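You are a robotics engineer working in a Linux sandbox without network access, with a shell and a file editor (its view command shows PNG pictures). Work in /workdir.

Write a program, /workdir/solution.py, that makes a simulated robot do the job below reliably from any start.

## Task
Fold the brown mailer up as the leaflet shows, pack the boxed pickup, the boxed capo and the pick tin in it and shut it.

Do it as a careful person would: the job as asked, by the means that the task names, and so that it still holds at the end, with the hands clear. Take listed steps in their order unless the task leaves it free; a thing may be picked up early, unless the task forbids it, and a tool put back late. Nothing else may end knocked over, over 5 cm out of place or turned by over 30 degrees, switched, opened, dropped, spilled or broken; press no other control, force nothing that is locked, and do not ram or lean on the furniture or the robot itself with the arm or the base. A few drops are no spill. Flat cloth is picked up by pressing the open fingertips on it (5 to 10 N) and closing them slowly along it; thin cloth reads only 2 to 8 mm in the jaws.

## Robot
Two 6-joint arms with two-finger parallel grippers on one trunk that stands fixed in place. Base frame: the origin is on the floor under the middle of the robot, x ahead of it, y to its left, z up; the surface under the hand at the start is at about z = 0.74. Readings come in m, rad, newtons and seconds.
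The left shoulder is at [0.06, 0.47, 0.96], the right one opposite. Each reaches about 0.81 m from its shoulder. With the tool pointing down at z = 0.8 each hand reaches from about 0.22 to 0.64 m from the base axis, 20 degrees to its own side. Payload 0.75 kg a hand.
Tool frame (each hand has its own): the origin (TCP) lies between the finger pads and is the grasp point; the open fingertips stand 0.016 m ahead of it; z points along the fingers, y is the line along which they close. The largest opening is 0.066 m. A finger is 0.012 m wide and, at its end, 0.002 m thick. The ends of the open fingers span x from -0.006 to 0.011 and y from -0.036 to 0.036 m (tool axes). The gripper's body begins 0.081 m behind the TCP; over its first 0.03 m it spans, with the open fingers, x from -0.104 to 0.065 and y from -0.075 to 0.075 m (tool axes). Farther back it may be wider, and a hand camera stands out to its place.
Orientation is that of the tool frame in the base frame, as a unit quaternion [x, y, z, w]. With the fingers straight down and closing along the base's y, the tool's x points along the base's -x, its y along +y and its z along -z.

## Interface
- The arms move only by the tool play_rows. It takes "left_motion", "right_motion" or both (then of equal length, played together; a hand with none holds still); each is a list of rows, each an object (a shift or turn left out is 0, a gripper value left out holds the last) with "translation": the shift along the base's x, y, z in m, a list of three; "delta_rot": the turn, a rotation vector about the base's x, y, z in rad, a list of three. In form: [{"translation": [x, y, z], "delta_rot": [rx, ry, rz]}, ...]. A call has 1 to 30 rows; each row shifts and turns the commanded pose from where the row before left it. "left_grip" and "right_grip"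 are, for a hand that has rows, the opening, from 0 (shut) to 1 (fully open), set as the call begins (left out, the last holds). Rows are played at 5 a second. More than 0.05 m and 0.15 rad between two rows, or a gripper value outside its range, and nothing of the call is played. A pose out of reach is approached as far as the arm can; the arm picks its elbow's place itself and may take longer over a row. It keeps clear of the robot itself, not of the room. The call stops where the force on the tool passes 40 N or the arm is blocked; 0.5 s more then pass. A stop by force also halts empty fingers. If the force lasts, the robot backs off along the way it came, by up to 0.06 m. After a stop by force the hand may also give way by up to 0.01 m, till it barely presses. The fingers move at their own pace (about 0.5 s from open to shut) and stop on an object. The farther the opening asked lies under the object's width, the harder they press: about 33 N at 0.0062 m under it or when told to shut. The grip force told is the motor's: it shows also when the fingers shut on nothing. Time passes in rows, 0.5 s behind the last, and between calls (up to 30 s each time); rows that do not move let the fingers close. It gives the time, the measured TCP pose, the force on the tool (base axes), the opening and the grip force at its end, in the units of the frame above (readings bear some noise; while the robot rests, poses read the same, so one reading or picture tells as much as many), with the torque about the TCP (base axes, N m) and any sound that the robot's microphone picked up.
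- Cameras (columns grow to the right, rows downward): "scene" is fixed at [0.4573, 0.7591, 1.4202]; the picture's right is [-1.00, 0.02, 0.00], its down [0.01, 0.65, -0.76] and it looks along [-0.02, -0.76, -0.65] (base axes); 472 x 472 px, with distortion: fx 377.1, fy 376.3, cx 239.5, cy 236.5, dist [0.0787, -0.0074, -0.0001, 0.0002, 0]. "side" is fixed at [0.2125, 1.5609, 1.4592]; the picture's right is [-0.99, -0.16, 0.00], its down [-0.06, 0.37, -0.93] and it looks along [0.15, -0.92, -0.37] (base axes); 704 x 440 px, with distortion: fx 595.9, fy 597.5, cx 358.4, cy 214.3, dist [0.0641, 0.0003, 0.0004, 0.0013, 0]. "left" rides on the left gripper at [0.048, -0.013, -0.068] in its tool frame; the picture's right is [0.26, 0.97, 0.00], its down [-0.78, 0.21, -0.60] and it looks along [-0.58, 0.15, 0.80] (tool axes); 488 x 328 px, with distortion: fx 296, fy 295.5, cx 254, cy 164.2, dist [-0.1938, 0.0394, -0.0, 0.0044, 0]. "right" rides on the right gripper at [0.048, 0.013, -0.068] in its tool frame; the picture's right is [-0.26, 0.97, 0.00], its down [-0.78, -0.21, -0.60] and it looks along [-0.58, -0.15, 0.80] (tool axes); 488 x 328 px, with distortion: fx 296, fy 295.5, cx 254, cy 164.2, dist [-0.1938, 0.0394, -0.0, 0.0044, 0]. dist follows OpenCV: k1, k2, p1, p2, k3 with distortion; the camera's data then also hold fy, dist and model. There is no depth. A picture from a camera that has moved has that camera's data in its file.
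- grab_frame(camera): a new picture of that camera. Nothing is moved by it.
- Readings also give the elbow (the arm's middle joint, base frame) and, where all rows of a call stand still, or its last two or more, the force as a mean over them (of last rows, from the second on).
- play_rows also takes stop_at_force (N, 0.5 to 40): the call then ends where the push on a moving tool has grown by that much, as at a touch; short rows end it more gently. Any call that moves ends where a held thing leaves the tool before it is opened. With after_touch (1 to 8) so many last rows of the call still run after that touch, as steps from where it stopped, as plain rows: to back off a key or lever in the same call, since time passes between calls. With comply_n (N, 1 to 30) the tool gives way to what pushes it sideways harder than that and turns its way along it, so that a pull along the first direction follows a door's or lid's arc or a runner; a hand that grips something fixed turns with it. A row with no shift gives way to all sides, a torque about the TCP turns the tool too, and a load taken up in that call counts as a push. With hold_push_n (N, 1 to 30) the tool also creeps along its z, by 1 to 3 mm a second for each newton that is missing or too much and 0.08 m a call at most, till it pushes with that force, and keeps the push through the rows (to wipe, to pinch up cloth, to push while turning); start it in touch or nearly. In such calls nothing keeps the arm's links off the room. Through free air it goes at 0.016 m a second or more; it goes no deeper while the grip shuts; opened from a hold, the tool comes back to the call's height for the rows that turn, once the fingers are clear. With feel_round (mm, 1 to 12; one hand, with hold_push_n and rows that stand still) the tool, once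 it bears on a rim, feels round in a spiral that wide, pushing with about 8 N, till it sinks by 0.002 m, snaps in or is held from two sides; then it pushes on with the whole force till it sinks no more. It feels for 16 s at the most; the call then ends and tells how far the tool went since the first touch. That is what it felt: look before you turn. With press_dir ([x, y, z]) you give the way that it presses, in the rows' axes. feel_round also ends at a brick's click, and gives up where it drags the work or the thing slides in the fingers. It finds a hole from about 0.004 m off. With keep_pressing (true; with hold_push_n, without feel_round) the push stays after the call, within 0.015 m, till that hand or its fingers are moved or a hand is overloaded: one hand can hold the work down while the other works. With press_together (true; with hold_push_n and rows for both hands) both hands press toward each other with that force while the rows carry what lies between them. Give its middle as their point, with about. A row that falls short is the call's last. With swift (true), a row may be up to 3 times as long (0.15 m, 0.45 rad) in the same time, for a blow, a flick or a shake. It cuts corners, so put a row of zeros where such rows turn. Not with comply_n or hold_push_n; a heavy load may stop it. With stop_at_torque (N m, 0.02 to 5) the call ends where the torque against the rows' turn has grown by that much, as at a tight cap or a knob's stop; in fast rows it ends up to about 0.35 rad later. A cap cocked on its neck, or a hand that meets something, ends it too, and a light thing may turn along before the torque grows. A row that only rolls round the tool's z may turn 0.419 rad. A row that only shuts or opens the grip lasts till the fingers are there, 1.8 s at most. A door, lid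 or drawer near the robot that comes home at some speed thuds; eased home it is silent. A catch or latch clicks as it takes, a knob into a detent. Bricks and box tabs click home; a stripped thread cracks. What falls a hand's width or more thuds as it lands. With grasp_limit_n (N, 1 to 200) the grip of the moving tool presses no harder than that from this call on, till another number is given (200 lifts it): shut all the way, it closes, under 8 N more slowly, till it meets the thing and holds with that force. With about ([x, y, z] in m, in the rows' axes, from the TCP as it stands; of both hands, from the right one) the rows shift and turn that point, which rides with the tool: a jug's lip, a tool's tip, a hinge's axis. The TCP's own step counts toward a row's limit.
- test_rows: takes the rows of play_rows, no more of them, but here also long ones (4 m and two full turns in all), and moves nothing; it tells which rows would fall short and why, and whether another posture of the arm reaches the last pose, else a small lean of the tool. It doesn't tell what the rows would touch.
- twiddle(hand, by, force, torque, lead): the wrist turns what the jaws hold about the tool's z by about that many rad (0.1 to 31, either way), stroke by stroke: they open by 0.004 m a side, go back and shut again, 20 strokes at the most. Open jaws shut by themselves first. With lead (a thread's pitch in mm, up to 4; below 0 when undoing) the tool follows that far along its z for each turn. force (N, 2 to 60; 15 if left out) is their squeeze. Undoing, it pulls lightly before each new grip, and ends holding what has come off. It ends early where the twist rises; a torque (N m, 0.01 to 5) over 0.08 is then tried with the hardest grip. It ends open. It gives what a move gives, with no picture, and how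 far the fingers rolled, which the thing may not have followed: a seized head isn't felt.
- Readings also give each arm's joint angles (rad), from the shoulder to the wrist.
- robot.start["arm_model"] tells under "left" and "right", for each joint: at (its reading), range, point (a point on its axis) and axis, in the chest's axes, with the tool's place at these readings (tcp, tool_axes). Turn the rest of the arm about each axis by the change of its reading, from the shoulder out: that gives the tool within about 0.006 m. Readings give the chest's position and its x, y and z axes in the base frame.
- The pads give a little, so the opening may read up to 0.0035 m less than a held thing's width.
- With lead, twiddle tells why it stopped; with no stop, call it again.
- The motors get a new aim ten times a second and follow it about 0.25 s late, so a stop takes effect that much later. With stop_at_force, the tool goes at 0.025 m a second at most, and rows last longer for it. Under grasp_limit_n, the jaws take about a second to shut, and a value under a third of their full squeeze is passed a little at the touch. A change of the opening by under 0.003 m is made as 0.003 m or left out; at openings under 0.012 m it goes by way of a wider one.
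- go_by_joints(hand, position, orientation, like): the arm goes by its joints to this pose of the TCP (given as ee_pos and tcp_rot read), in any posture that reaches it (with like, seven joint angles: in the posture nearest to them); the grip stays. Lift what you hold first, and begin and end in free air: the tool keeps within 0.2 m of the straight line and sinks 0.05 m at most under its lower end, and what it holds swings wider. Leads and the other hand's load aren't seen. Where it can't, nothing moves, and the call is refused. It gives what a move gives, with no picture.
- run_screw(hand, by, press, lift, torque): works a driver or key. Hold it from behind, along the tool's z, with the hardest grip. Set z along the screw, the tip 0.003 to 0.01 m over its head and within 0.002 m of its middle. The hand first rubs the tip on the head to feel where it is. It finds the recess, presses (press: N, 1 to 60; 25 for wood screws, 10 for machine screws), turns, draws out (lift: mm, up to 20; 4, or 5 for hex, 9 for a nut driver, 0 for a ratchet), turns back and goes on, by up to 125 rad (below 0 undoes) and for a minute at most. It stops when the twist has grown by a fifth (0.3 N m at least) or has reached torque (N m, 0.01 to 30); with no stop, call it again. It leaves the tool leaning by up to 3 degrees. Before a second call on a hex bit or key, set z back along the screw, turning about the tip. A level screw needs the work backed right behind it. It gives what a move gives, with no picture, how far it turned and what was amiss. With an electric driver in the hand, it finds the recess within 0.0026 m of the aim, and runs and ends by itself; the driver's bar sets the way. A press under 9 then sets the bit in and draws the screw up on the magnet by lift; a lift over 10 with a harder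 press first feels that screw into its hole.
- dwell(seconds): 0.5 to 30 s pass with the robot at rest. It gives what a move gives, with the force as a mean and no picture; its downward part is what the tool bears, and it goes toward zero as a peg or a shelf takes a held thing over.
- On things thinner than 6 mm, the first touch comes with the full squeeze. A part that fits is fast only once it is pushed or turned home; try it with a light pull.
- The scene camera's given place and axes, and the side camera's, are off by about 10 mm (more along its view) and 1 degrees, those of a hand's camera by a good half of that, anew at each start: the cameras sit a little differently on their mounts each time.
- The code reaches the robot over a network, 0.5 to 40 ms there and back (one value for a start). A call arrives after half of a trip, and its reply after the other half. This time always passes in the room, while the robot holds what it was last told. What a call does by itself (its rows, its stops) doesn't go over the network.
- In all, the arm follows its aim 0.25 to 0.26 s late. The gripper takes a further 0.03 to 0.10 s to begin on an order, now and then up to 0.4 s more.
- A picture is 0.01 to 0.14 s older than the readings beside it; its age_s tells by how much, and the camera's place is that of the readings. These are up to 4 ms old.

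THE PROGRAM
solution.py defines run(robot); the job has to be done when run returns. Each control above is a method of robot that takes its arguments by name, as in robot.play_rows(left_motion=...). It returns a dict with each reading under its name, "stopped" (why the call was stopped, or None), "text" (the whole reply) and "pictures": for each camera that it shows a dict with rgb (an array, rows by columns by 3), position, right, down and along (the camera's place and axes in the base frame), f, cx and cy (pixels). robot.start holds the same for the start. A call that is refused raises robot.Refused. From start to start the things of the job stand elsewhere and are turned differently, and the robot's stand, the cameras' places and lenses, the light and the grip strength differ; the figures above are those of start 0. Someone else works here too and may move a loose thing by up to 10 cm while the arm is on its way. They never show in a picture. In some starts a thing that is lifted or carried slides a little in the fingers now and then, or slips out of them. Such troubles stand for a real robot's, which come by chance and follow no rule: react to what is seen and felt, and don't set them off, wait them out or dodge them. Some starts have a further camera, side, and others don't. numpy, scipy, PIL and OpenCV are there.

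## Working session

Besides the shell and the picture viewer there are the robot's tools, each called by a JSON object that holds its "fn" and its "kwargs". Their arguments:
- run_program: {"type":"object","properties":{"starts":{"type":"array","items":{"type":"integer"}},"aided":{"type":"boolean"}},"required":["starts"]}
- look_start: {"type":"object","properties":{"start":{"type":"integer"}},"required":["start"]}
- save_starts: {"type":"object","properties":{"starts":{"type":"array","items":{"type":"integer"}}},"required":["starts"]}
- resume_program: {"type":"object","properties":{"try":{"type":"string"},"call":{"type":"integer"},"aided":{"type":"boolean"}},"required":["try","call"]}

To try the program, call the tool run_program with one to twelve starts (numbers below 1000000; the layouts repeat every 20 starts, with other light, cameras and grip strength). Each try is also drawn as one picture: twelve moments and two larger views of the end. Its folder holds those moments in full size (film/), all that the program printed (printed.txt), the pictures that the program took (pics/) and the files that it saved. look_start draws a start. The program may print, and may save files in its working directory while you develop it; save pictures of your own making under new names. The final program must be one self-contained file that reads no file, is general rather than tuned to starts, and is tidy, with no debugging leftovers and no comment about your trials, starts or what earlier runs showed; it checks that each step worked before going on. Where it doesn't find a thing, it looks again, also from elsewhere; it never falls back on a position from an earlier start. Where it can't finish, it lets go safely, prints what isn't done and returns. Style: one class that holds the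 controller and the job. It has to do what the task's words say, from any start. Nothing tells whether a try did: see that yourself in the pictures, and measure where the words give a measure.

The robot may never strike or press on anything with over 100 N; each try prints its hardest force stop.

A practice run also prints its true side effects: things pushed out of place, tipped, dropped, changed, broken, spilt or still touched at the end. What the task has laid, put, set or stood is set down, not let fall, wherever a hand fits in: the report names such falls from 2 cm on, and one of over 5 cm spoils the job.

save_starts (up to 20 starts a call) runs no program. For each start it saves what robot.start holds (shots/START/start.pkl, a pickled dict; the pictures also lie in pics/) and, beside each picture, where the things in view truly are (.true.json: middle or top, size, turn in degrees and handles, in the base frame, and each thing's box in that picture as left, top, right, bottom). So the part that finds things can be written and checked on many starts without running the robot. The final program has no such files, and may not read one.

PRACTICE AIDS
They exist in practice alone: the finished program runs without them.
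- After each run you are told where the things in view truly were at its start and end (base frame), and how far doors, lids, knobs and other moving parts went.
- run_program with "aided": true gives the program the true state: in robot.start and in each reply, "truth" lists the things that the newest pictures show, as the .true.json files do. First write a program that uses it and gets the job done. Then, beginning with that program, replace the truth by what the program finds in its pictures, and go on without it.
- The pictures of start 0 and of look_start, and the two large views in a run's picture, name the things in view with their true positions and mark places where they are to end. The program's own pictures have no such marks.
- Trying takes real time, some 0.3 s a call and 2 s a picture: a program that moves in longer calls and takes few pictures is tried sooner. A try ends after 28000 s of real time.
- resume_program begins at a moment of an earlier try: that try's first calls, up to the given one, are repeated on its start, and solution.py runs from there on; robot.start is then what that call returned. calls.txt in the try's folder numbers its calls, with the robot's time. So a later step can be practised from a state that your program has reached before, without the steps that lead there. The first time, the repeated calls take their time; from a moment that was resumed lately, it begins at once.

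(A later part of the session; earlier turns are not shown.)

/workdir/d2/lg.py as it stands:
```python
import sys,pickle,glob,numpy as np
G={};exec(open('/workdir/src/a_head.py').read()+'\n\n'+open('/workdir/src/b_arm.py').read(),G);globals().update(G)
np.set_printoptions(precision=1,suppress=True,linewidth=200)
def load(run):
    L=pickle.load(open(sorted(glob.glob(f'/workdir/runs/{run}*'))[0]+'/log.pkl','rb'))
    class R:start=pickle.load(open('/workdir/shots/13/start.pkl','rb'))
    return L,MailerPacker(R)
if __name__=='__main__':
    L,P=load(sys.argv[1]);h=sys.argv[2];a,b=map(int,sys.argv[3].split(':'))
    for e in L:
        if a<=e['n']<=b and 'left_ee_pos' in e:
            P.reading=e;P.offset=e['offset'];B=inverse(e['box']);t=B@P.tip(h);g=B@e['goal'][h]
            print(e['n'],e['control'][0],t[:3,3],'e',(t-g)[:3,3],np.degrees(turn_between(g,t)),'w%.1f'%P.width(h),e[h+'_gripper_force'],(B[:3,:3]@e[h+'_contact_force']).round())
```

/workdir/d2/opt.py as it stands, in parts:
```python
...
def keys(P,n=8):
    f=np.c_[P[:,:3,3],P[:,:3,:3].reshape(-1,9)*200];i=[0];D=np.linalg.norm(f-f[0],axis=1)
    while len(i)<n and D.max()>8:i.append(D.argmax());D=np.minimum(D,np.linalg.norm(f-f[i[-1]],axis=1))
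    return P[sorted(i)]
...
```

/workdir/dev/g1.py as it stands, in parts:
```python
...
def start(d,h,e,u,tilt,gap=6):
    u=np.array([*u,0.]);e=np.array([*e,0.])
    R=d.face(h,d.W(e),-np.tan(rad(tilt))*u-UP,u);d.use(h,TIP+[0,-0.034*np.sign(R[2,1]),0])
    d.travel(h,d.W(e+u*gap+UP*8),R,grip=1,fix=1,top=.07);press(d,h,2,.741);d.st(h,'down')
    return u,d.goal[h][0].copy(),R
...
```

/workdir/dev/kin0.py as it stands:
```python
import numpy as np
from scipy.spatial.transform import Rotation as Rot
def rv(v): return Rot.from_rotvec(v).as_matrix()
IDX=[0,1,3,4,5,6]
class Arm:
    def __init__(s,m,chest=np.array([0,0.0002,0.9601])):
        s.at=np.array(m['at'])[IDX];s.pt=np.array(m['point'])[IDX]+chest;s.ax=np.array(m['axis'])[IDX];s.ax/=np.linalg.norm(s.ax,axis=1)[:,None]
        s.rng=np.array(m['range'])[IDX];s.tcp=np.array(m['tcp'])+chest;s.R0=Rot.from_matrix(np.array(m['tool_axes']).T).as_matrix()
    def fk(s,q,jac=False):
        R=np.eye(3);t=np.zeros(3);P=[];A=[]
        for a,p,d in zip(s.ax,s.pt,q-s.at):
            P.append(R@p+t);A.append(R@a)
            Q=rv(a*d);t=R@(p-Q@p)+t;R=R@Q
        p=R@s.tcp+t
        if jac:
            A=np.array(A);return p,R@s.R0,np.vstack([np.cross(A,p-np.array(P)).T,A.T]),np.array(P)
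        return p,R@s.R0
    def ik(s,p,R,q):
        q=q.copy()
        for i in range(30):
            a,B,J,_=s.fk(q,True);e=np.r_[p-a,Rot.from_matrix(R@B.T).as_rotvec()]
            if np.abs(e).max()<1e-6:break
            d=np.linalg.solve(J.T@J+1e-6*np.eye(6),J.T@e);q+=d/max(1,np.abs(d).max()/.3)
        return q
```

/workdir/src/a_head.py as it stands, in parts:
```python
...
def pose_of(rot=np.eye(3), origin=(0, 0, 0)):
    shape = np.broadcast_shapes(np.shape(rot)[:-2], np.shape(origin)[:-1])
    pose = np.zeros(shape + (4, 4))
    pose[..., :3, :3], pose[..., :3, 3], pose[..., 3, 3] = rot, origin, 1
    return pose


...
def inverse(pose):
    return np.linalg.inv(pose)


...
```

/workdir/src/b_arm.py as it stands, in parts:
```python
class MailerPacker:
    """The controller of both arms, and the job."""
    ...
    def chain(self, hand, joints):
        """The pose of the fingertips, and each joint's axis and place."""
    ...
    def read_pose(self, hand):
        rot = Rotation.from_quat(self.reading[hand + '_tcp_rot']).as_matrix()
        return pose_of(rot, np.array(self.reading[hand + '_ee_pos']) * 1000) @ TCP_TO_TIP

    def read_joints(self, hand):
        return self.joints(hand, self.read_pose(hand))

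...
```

View /workdir/runs/063_start33/film.png

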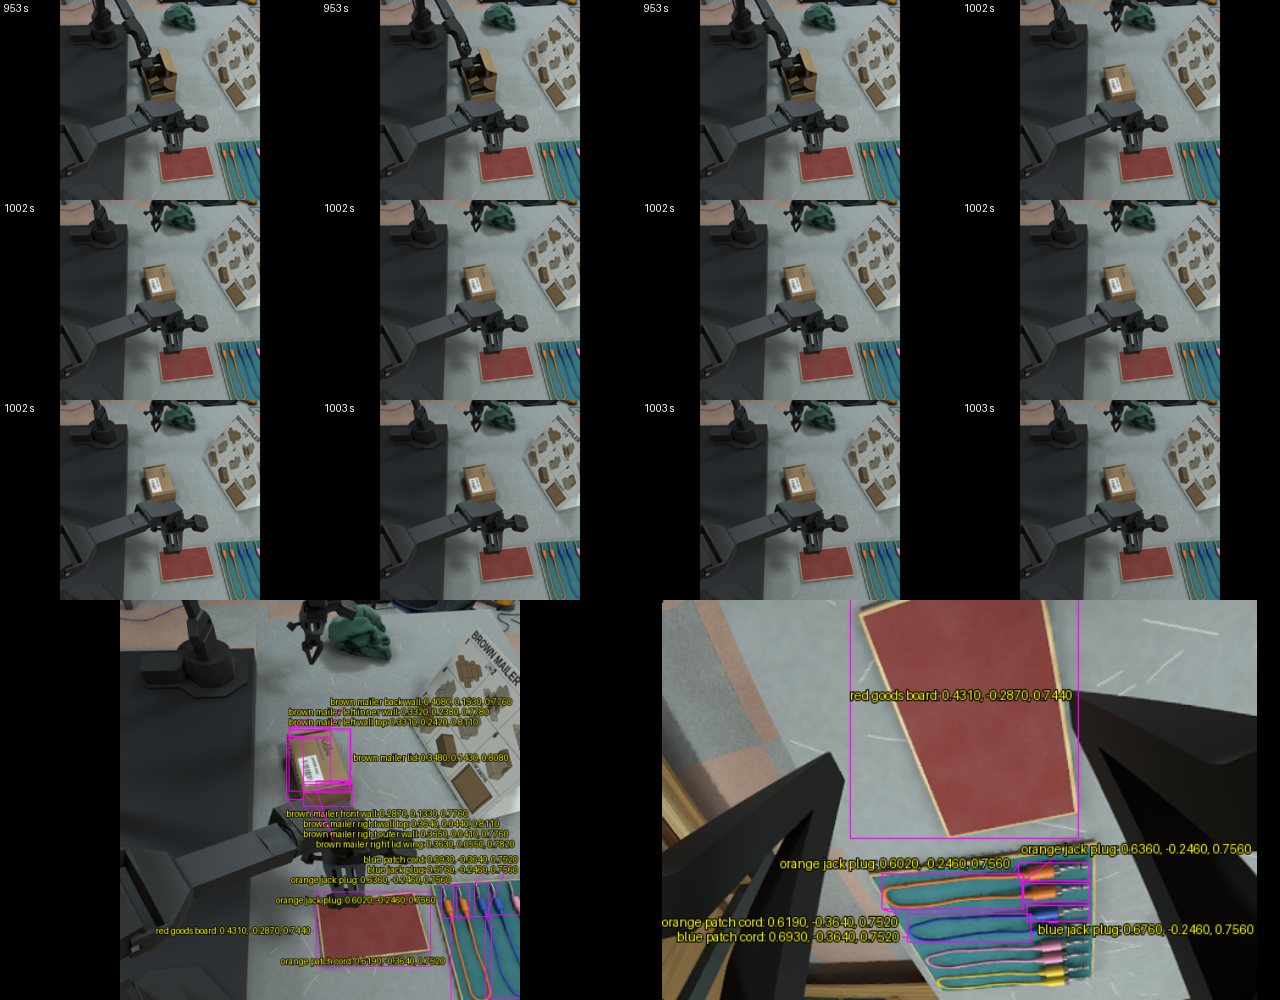

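```bash
cd /workdir; cp -r src src_bak1; cat dev/vis0.py; echo ------; cat dev/flatfit.py; echo ------; cat tmp/err.py; ls runs | head -12; ls runs/004_start33/pics | head -8; ls shots/3 shots/3/pics
```

```text
import numpy as np,cv2,pickle,json,glob
from scipy.spatial.transform import Rotation as Rot
np.set_printoptions(precision=4,suppress=True,linewidth=200)
def rv(v): return Rot.from_rotvec(v).as_matrix()
def campose(p): 
    R=np.c_[p['right'],p['down'],p['along']];U,S,V=np.linalg.svd(R);return np.array(p['position']),U@V
def proj(p,P,pose=None):
    c,R=pose or campose(p)
    Q=(P-c)@R; z=np.maximum(Q[...,2],1e-3);x=Q[...,0]/z;y=Q[...,1]/z
    k1,k2,p1,p2,k3=p['dist'];r=x*x+y*y;g=1+k1*r+k2*r*r+k3*r**3
    u=p['f']*(x*g+2*p1*x*y+p2*(r+2*x*x))+p['cx'];v=p['fy']*(y*g+p1*(r+2*y*y)+2*p2*x*y)+p['cy']
    bad=(Q[...,2]<1e-2)|(r>2.5)
    return np.stack([np.where(bad,-999,u),np.where(bad,-999,v)],-1)
def rect(p,o,M,res=0.001,pose=None,ext=(-.27,.27,-.15,.33)):
    X,Y=np.meshgrid(np.arange(ext[0],ext[1],res),np.arange(ext[3],ext[2],-res))
    P=np.stack([X,Y,X*0+0.003],-1)@M.T+o
    uv=proj(p,P,pose).astype(np.float32)
    return cv2.remap(p['rgb'],uv[...,0],uv[...,1],cv2.INTER_CUBIC)
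def shot(s):
    d=pickle.load(open(f'shots/{s}/start.pkl','rb'));T={}
    for f in glob.glob(f'shots/{s}/pics/*.true.json'):
        for t in json.load(open(f))['things']: T[t['name']]=t
    m=T['brown mailer']
    return d,T,np.r_[m['centre'][:2],.74],rv([0,0,np.radians(m['yaw'])])
------
import sys;sys.path.insert(0,'/workdir/dev')
from vis0 import *
from scipy.ndimage import map_coordinates
HALF=np.array([(0,312),(76,312),(85,308),(88,300),(88,250),(92.8,250),(92.8,244),(152,223),(152,186),(135,162),(115,141),(95,131),(100,128),(135,126),(160,112),(160,68),(155,63),(172,61.6),(176,58),(244,56),(244,-56),(176,-58),(172,-61.6),(155,-63),(160,-68),(160,-112),(135,-126),(100,-128),(100,-131),(10,-131)])/1000
try: HALF=np.load('/workdir/tmp/half.npy')
except: pass
CRE=[((-.1,.0616),(.1,.0616)),((-.1,-.0616),(.1,-.0616)),((-.09,.1305),(.09,.1305)),((-.085,.2502),(.085,.2502))]
for g in(1,-1):CRE+=[((g*.1032,-.012),(g*.1032,.012)),((g*.1,.068),(g*.1,.125)),((g*.1,-.068),(g*.1,-.125)),((g*.0928,.14),(g*.0928,.24))]
def samples():
    P=[];N=[];K=[]
    for g in(1,-1):
        H=HALF*[g,1]
        for a,b in zip(H[:-1],H[1:]):
            L=np.linalg.norm(b-a)
            if L<0.012:continue
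            t=(b-a)/L;n=np.array([-t[1],t[0]])*g
            for u in np.arange(0.003,L-0.002,0.004):P.append(a+t*u);N.append(n);K.append(0)
    for a,b in CRE:
        a=np.array(a);b=np.array(b);L=np.linalg.norm(b-a);t=(b-a)/L
        for u in np.arange(0.003,L-0.002,0.004):P.append(a+t*u);N.append([-t[1],t[0]]);K.append(1)
    P=np.array(P);return np.c_[P,np.full(len(P),.003)],np.c_[N,np.zeros(len(P))],np.array(K)
def fit(p,o,M,verbose=False):
    rgb=cv2.GaussianBlur(p['rgb'].astype(np.float32),(0,0),0.7);S=rgb.sum(2)+10
    warm=(rgb[...,0]-rgb[...,2])/S;lum=np.log(S)
    dark=cv2.dilate(cv2.morphologyEx((S<200).astype(np.uint8),cv2.MORPH_OPEN,np.ones((5,5))),np.ones((7,7))).astype(np.float32)
    dark[:2]=dark[-2:]=1;dark[:,:2]=dark[:,-2:]=1
    c0,R0=campose(p);c0=M.T@(c0-o);R0=M.T@R0
    P,N,K=samples()
    def pose(x):return c0+x[:3],rv(x[3:])@R0
    # coarse: shift search
    G=np.stack(np.meshgrid(np.arange(-.27,.27,.006),np.arange(-.15,.33,.006)),-1).reshape(-1,2)
    poly=(np.vstack([HALF,HALF[::-1]*[-1,1]])).astype(np.float32)
    ins=np.array([cv2.pointPolygonTest(poly,(float(a),float(b)),False) for a,b in G]);G=np.c_[G,G[:,0]*0]
    lab=np.clip((warm-0.07)/0.04,-1,1)*(1-dark)
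    def sc(x):
        uv=proj(p,G,pose(x));return (map_coordinates(lab,[uv[:,1],uv[:,0]],order=1,cval=0)*ins).sum()
    x=np.zeros(6);best=sc(x)
    for st in(.03,.015,.008,.004):
        for it in range(6):
            imp=False
            for j in(3,4,5):
                for s_ in(st,-st):
                    y=x.copy();y[j]+=s_;v=sc(y)
                    if v>best:best=v;x=y;imp=True
            if not imp:break
    for rng in(.012,.008,.005,.004,.003,.003):
        ps=pose(x);Pz=P.copy();Pz[(K==0)&(((ps[0]-P)*N).sum(1)>0),2]=0.0007
        t=np.arange(-rng-.004,rng+.0041,.0004)
        uv=proj(p,Pz[:,None]+t[None,:,None]*N[:,None],ps);g=lambda im,cv=0:map_coordinates(im,[uv[...,1],uv[...,0]],order=1,cval=cv)
        ok=g(dark,1).max(1)<.1;W=g(warm);Lm=g(lum)
        e=(W[:,7:-13]-W[:,13:-7]);c=(Lm[:,:-20]+Lm[:,20:])/2-(Lm[:,7:-13]+Lm[:,10:-10]+Lm[:,13:-7])/3
        r=np.where(K[:,None]==0,e/0.04,c/0.02);i=r.argmax(1);ok&=(r.max(1)>1)&(i>0)&(i<r.shape[1]-1)
        Q=Pz+t[10+i][:,None]*N;u=proj(p,Q,ps)[ok];n=proj(p,Q+N*.001,ps)[ok]-u;T=proj(p,Q+np.cross(N,[0,0,1])*.001,ps)[ok]-u
        n=np.c_[T[:,1],-T[:,0]];n/=np.linalg.norm(n,axis=1)[:,None]
        f=lambda x:((proj(p,Pz[ok],pose(x))-u)*n).sum(1)
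        for it in range(4):
            r=f(x);J=np.stack([(f(x+np.eye(6)[j]*1e-5)-r)/1e-5 for j in range(6)],1);w=1/(1+(r/(rng*300))**2)
            pr=np.diag(1/np.array([.01]*3+[.06]*3)**2);H=J.T@(J*w[:,None])+pr
            x=x-np.linalg.solve(H,J.T@(w*r)+pr@x)
    c,R=pose(x)
    return (M@c+o,M@R),ok.sum(),np.median(np.abs(r)) if len(r) else 9,np.sqrt(np.diag(np.linalg.inv(H))),dark
if __name__=='__main__':
    acc=0;wt=0;out=[]
    for run in ['004_start13','004_start33']:
        L=pickle.load(open(f'runs/{run}/log.pkl','rb'));m=L[0]['truth'][0]
        o=np.r_[m['centre'][:2],.74];M=rv([0,0,np.radians(m['yaw'])]);last=None
        for l in L:
            if 'left_ee_pos' in l:last=l
            if 'pic' not in l:continue
            h,p=l['pic'];ps,n,res,sd,dark=fit(p,o,M)
            out.append((run,h,last,p,ps,n,res,sd))
            if n>100 and res<.7 and sd[:3].max()<.0015:
                im=rect(p,o,M,.00025,ps).astype(float);q=dict(p);q['rgb']=1-dark;w=rect(q,o,M,.00025,ps).clip(0,1)
                X,Y=np.meshgrid(np.arange(-.27,.27,.00025),np.arange(.33,-.15,-.00025));c=M.T@(ps[0]-o)
                w=(w>.99)*(c[2]**2/((X-c[0])**2+(Y-c[1])**2+c[2]**2))**6
                acc=acc+im*w[...,None];wt=wt+w
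    pickle.dump(out,open('tmp/fits.pkl','wb'))
    acc=acc+np.roll(acc[:,::-1],1,1);wt=wt+np.roll(wt[:,::-1],1,1)
    im=(acc/(wt[...,None]+1e-12))[...,::-1].astype(np.uint8);cv2.imwrite('tmp/mosaic.png',im)
    print([(o_[5],round(o_[6],2)) for o_ in out[::4]])
------
import sys;sys.path.insert(0,'dev')
from kin0 import *;from vis0 import *
from scipy.optimize import least_squares
F=pickle.load(open('tmp/fits.pkl','rb'))
for run in ['004_start13','004_start33']:
  L=pickle.load(open(f'runs/{run}/log.pkl','rb'))
  for h in ['left','right']:
    A=Arm(L[0]['arm_model'][h])
    S=[f for f in F if f[0]==run and f[1]==h and f[5]>140 and f[6]<.5 and f[7][:3].max()<.0012]
    print(run,h,len(S));D=[]
    for _,_,l,p,ps,n,res,sd in S:
        t=np.array(l[h+'_ee_pos']);T=Rot.from_quat(l[h+'_tcp_rot']).as_matrix();c,R=campose(p)
        mc=T.T@(c-t);mR=T.T@R;q=A.ik(t,T,np.array(l[h+'_joint angles'])[IDX])
        Tt=ps[1]@mR.T;tt=ps[0]-Tt@mc
        D.append((q,mc,mR,ps,t,T))
        if run=='004_start13' and len(D)<9:print(q.round(2),'dTCP',((tt-t)*1000).round(1),'rot base',np.degrees(Rot.from_matrix(Tt@T.T).as_rotvec()).round(1),'tool',np.degrees(Rot.from_matrix(T.T@Tt).as_rotvec()).round(1))
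    def f(x,mode):
        r=[]
        for q,mc,mR,ps,t,T in D:
            dq=x[6:12].copy()*(mode>0)
            if mode>1:
                _,_,J,P=A.fk(q,True);tau=np.array([np.cross(J[3:,j],t-0.1*T[:,2]-P[j])[2] for j in range(6)]);dq=dq-x[12:18]*tau
            a,B=A.fk(q+dq);c=a+B@(mc+x[:3]);R=B@rv(x[3:6])@mR
            Bt=ps[1]@(rv(x[3:6])@mR).T;at=ps[0]-Bt@(mc+x[:3])
            r.append(np.r_[(at-a)*1000,np.degrees(Rot.from_matrix(ps[1]@R.T).as_rotvec())*3])
        return np.array(r)
    for mode in(0,1,2):
        s=least_squares(lambda x:np.r_[f(x,mode).ravel(),x[:3]/.01,x[3:]/.1],np.zeros(18),loss='soft_l1');r=f(s.x,mode)
        print(mode,'mount',(s.x[:3]*1000).round(1),np.degrees(s.x[3:6]).round(1),'dq',np.degrees(s.x[6:12]).round(1),s.x[12:].round(2),'res mm',r[:,:3].std(0).round(1),'deg',(r[:,3:].std(0)/3).round(2))
002_start0
003_start13
004_start13
004_start33
005_start33
006_start33
007_start33
008_start33
009_start33
009_start4
010_start33
011_start33
000_left.json
000_left.png
000_right.json
000_right.png
000_scene.json
000_scene.png
000_side.json
000_side.png
shots/3:
pics
start.pkl

shots/3/pics:
000_left.json
000_left.png
000_left.true.json
000_right.json
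000_right.png
000_right.true.json
000_scene.json
000_scene.png
000_scene.true.json
000_side.json
000_side.png
000_side.true.json
```

```bash
cd /workdir; python3 tmp/err.py | grep -v dTCP; python3 - <<'E'
import pickle,numpy as np,cv2
ims=[]
for n in range(20):
    s=pickle.load(open(f'shots/{n}/start.pkl','rb'))
    ims.append(np.vstack([cv2.resize(s['pictures'][h]['rgb'][::-1,::-1,::-1],(244,164),interpolation=cv2.INTER_AREA) for h in('left','right')]))
cv2.imwrite('tmp/a.png',np.vstack([np.hstack(ims[i:i+7]+[ims[0]*0]*(i==14)) for i in(0,7,14)]))
E
```

```text
004_start13 left 18
0 mount [ 12.3  -2.6 -13.8] [-2.3  0.1  1.1] dq [0. 0. 0. 0. 0. 0.] [0. 0. 0. 0. 0. 0.] res mm [2.2 2.4 2.4] deg [0.58 0.95 0.72]
1 mount [ 10.4  -4.4 -16.7] [-1.1 -0.  -0.1] dq [ 0.6  0.3 -0.2 -2.   0.4  0.4] [0. 0. 0. 0. 0. 0.] res mm [0.9 2.  0.9] deg [0.43 0.33 0.29]
2 mount [ 10.   -4.6 -15.7] [-0.9  0.1 -0.1] dq [ 0.6 -0.4 -0.2 -2.1  0.4  0.6] [ 0.    0.02  0.01  0.09  0.16 -0.  ] res mm [0.9 2.  0.8] deg [0.39 0.23 0.28]
004_start13 right 15
0 mount [-2.2 -0.6  3.2] [ 0.8  1.7 -1.4] dq [0. 0. 0. 0. 0. 0.] [0. 0. 0. 0. 0. 0.] res mm [2.4 3.5 1.7] deg [1.1  0.76 0.82]
1 mount [-3.2  1.6  2.8] [-0.1  0.6  0.6] dq [ 0.1  0.4 -0.7 -1.6  1.5 -1.1] [0. 0. 0. 0. 0. 0.] res mm [0.9 2.3 1.7] deg [0.36 0.4  0.38]
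2 mount [-2.9  1.3  3.5] [-0.1  0.5 -0.2] dq [ 0.1  1.6 -1.5 -1.6  1.6 -0.2] [-0.   -0.04  0.05  0.04  0.07  0.  ] res mm [0.8 2.1 1.2] deg [0.35 0.4  0.41]
004_start33 left 18
0 mount [-4.  -1.5  6.8] [-1.4  0.1  1.3] dq [0. 0. 0. 0. 0. 0.] [0. 0. 0. 0. 0. 0.] res mm [2.  1.6 2.5] deg [0.6  0.97 0.63]
1 mount [-5.2 -2.9  4.8] [-0.1 -0.1  0.3] dq [ 0.5  0.3 -0.4 -2.1  0.5  0.7] [0. 0. 0. 0. 0. 0.] res mm [0.6 1.4 1.2] deg [0.44 0.17 0.17]
2 mount [-5.3 -2.9  4.9] [-0.1 -0.1  0.3] dq [ 0.5  0.2 -0.3 -2.2  0.5  0.8] [ 0.    0.   -0.01 -0.    0.06  0.  ] res mm [0.6 1.4 1.1] deg [0.43 0.17 0.16]
004_start33 right 15
0 mount [-1.9  4.2 -2.3] [ 0.7  1.3 -2.7] dq [0. 0. 0. 0. 0. 0.] [0. 0. 0. 0. 0. 0.] res mm [1.9 3.3 2.6] deg [1.14 0.78 0.68]
1 mount [-4.7  3.6 -1.3] [-0.1  0.  -2.3] dq [ 0.3 -0.  -0.1 -1.4  1.4  0.6] [0. 0. 0. 0. 0. 0.] res mm [1.  1.2 1.6] deg [0.27 0.38 0.18]
2 mount [-4.8  4.  -0.9] [-0.1 -0.  -1.8] dq [ 0.3  0.7 -0.4 -1.4  1.6  0.2] [-0.   -0.02  0.01  0.01  0.05 -0.  ] res mm [1.  1.2 1.3] deg [0.26 0.38 0.19]
```

View /workdir/tmp/a.png

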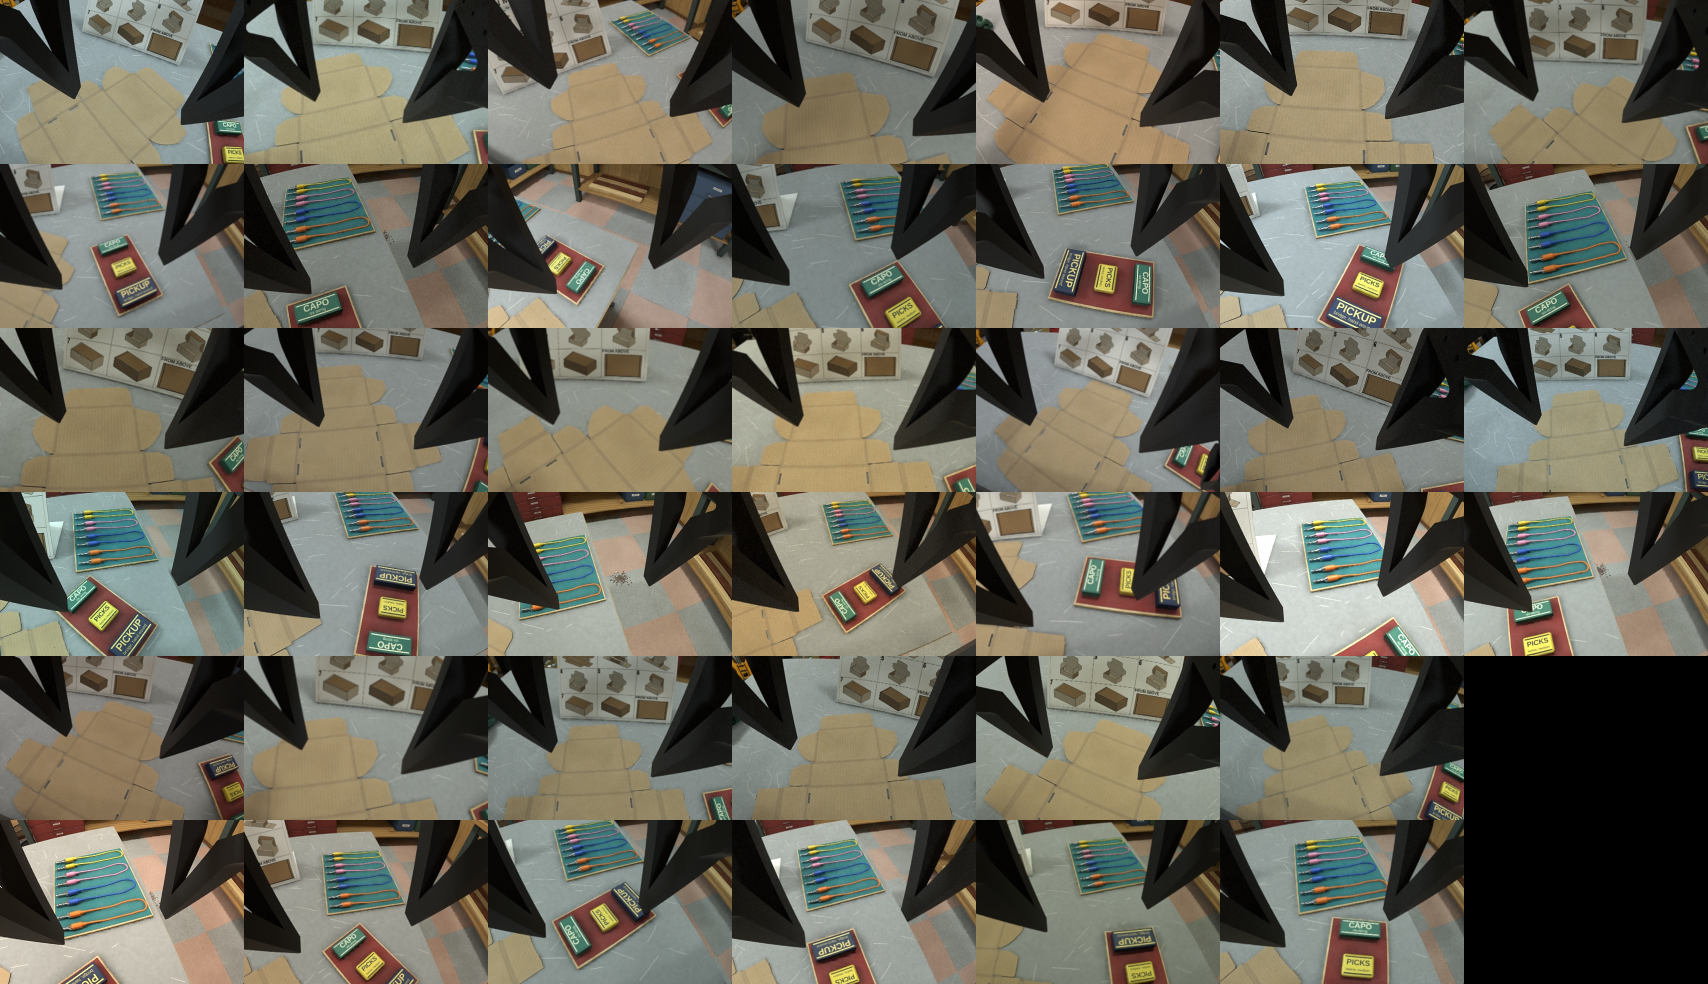

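```bash
cd /workdir; python3 - <<'E'
import pickle,numpy as np,json,glob
from scipy.spatial.transform import Rotation as R
np.set_printoptions(precision=1,suppress=True,linewidth=200)
Z=set()
for n in range(20):
    s=pickle.load(open(f'shots/{n}/start.pkl','rb'))
    for f in glob.glob(f'shots/{n}/pics/*.true.json'):
        for t in json.load(open(f))['things']:
            if t['name'] in('brown mailer','boxed pickup'):Z.add((t['name'],t['centre'][2],tuple(t['size'])))
    if n<5:
      for h in('left','right'):
        p=s['pictures'][h];T=R.from_quat(s[h+'_tcp_rot']).as_matrix()
        print(n,h,T.T@(np.array(p['position'])-s[h+'_ee_pos'])*1000,T.T@p['along']*100,T.T@p['right']*100,p['f'],p['fy'],p['rgb'].shape,p['dist'][:2],p['position'],p['along'])
print(Z)
E
```

```text
0 left [ 47.  -12.8 -67.4] [-57.6  15.4  80.3] [25.7 96.6 -0. ] 296.0 295.5 (328, 488, 3) [-0.2  0. ] [0.3 0.1 1.1] [ 0.6  0.2 -0.8]
0 right [ 48.9  11.9 -67.3] [-57.6 -15.2  80.3] [-25.6  96.7  -0. ] 296.0 295.5 (328, 488, 3) [-0.2  0. ] [ 0.3 -0.2  1.1] [ 0.6 -0.2 -0.8]
1 left [ 46.7 -12.  -65.9] [-57.7  15.3  80.3] [25.5 96.7 -0.1] 296.0 295.5 (328, 488, 3) [-0.2  0. ] [0.3 0.  1. ] [ 0.6  0.2 -0.8]
1 right [ 46.7  13.5 -67.7] [-57.6 -15.2  80.3] [-25.7  96.6  -0.2] 296.0 295.5 (328, 488, 3) [-0.2  0. ] [ 0.3 -0.3  1. ] [ 0.6 -0.2 -0.8]
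2 left [ 47.3 -12.1 -67.6] [-57.6  15.3  80.3] [25.6 96.7 -0.1] 296.0 295.5 (328, 488, 3) [-0.2  0. ] [0.2 0.1 1.1] [ 0.6  0.2 -0.8]
2 right [ 46.9  11.4 -67.5] [-57.7 -15.4  80.2] [-25.6  96.7   0.2] 296.0 295.5 (328, 488, 3) [-0.2  0. ] [ 0.3 -0.2  1.1] [ 0.6 -0.2 -0.8]
3 left [ 47.5 -13.4 -67.1] [-57.7  15.4  80.2] [25.5 96.7 -0.2] 296.0 295.5 (328, 488, 3) [-0.2  0. ] [0.3 0.3 1.1] [ 0.6  0.2 -0.8]
3 right [ 48.7  13.9 -67.4] [-57.8 -15.2  80.2] [-25.7  96.6  -0.2] 296.0 295.5 (328, 488, 3) [-0.2  0. ] [ 0.3 -0.   1.1] [ 0.6 -0.2 -0.8]
4 left [ 47.4 -12.1 -67.4] [-57.5  15.4  80.4] [25.6 96.7 -0.2] 296.0 295.5 (328, 488, 3) [-0.2  0. ] [0.3 0.3 1. ] [ 0.6  0.2 -0.8]
4 right [ 46.5  12.  -67.4] [-57.6 -15.3  80.3] [-25.6  96.7   0. ] 296.0 295.5 (328, 488, 3) [-0.2  0. ] [ 0.3 -0.1  1. ] [ 0.6 -0.2 -0.8]
{('brown mailer', 0.741, (0.206, 0.123, 0.003)), ('boxed pickup', 0.76, (0.1, 0.045, 0.022))}
```

```bash
cd /workdir; cat > tmp/n1.py <<'E'
import sys;sys.path.insert(0,'/workdir/d2')
from lg import *
L=pickle.load(open('runs/004_start33/log.pkl','rb'))
class R:start=pickle.load(open('/workdir/shots/13/start.pkl','rb'))
P=MailerPacker(R);A=[];B=[];C=[]
print(R.start['left_joint angles'],R.start['left_ee_pos'],R.start['pictures']['left']['position'],R.start['pictures']['left']['along'],R.start['arm_model']['left']['at'])
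for l in L:
    if 'left_ee_pos' in l:last=l
    if 'pic' in l and l['pic'][0]=='right':
        p=l['pic'][1];P.reading=last;t=P.read_pose('right');c=pose_of(np.c_[p['right'],p['down'],p['along']],np.array(p['position'])*1000)
        q=P.read_joints('right');j=np.delete(last['right_joint angles'],2);C.append((q-j)*1000)
        A.append((inverse(t)@c)[:3,3]);B.append((q,j,c,t))
print(np.std(A,0),np.mean(A,0));print(np.std(C,0),np.mean(C,0))
z=np.mean(C,0)/1000
print('joint vs cam',np.std([(inverse(P.chain('right',j+z)[0])@c)[:3,3] for q,j,c,t in B],0),'joint vs tcp',np.std([(inverse(P.chain('right',j+z)[0])@t)[:3,3] for q,j,c,t in B],0))
print(L[0].keys(),len(L))
E
python3 tmp/n1.py
```

```text
[1.094, 0.552, 0.0, 0.766, 0.002, 1.843, 1.089] [0.2867, 0.0307, 1.0599] [0.2 0.  1.1] [ 0.6  0.2 -0.8] [1.0945, 0.55117, 0.00017, 0.76568, 0.0014, 1.84359, 1.08874]
[0.4 1.1 0.4] [ 43.6  12.5 -83.5]
[0.7 0.8 1.2 1.8 1.4 2. ] [    0.7 -1374.6  -196.8    -0.7    -0.5     1.9]
joint vs cam [0.5 1.1 0.4] joint vs tcp [0.3 0.3 0.3]
dict_keys(['stopped', 'clock', 'left_ee_pos', 'left_tcp_rot', 'left_contact_force', 'left_wrist_torque', 'left_gripper_width', 'left_gripper_force', 'left_joint angles', 'left_elbow', 'right_ee_pos', 'right_tcp_rot', 'right_contact_force', 'right_wrist_torque', 'right_gripper_width', 'right_gripper_force', 'right_joint angles', 'right_elbow', 'chest position', 'chest axes', 'truth', 'arm_model', 'cmd']) 173
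```

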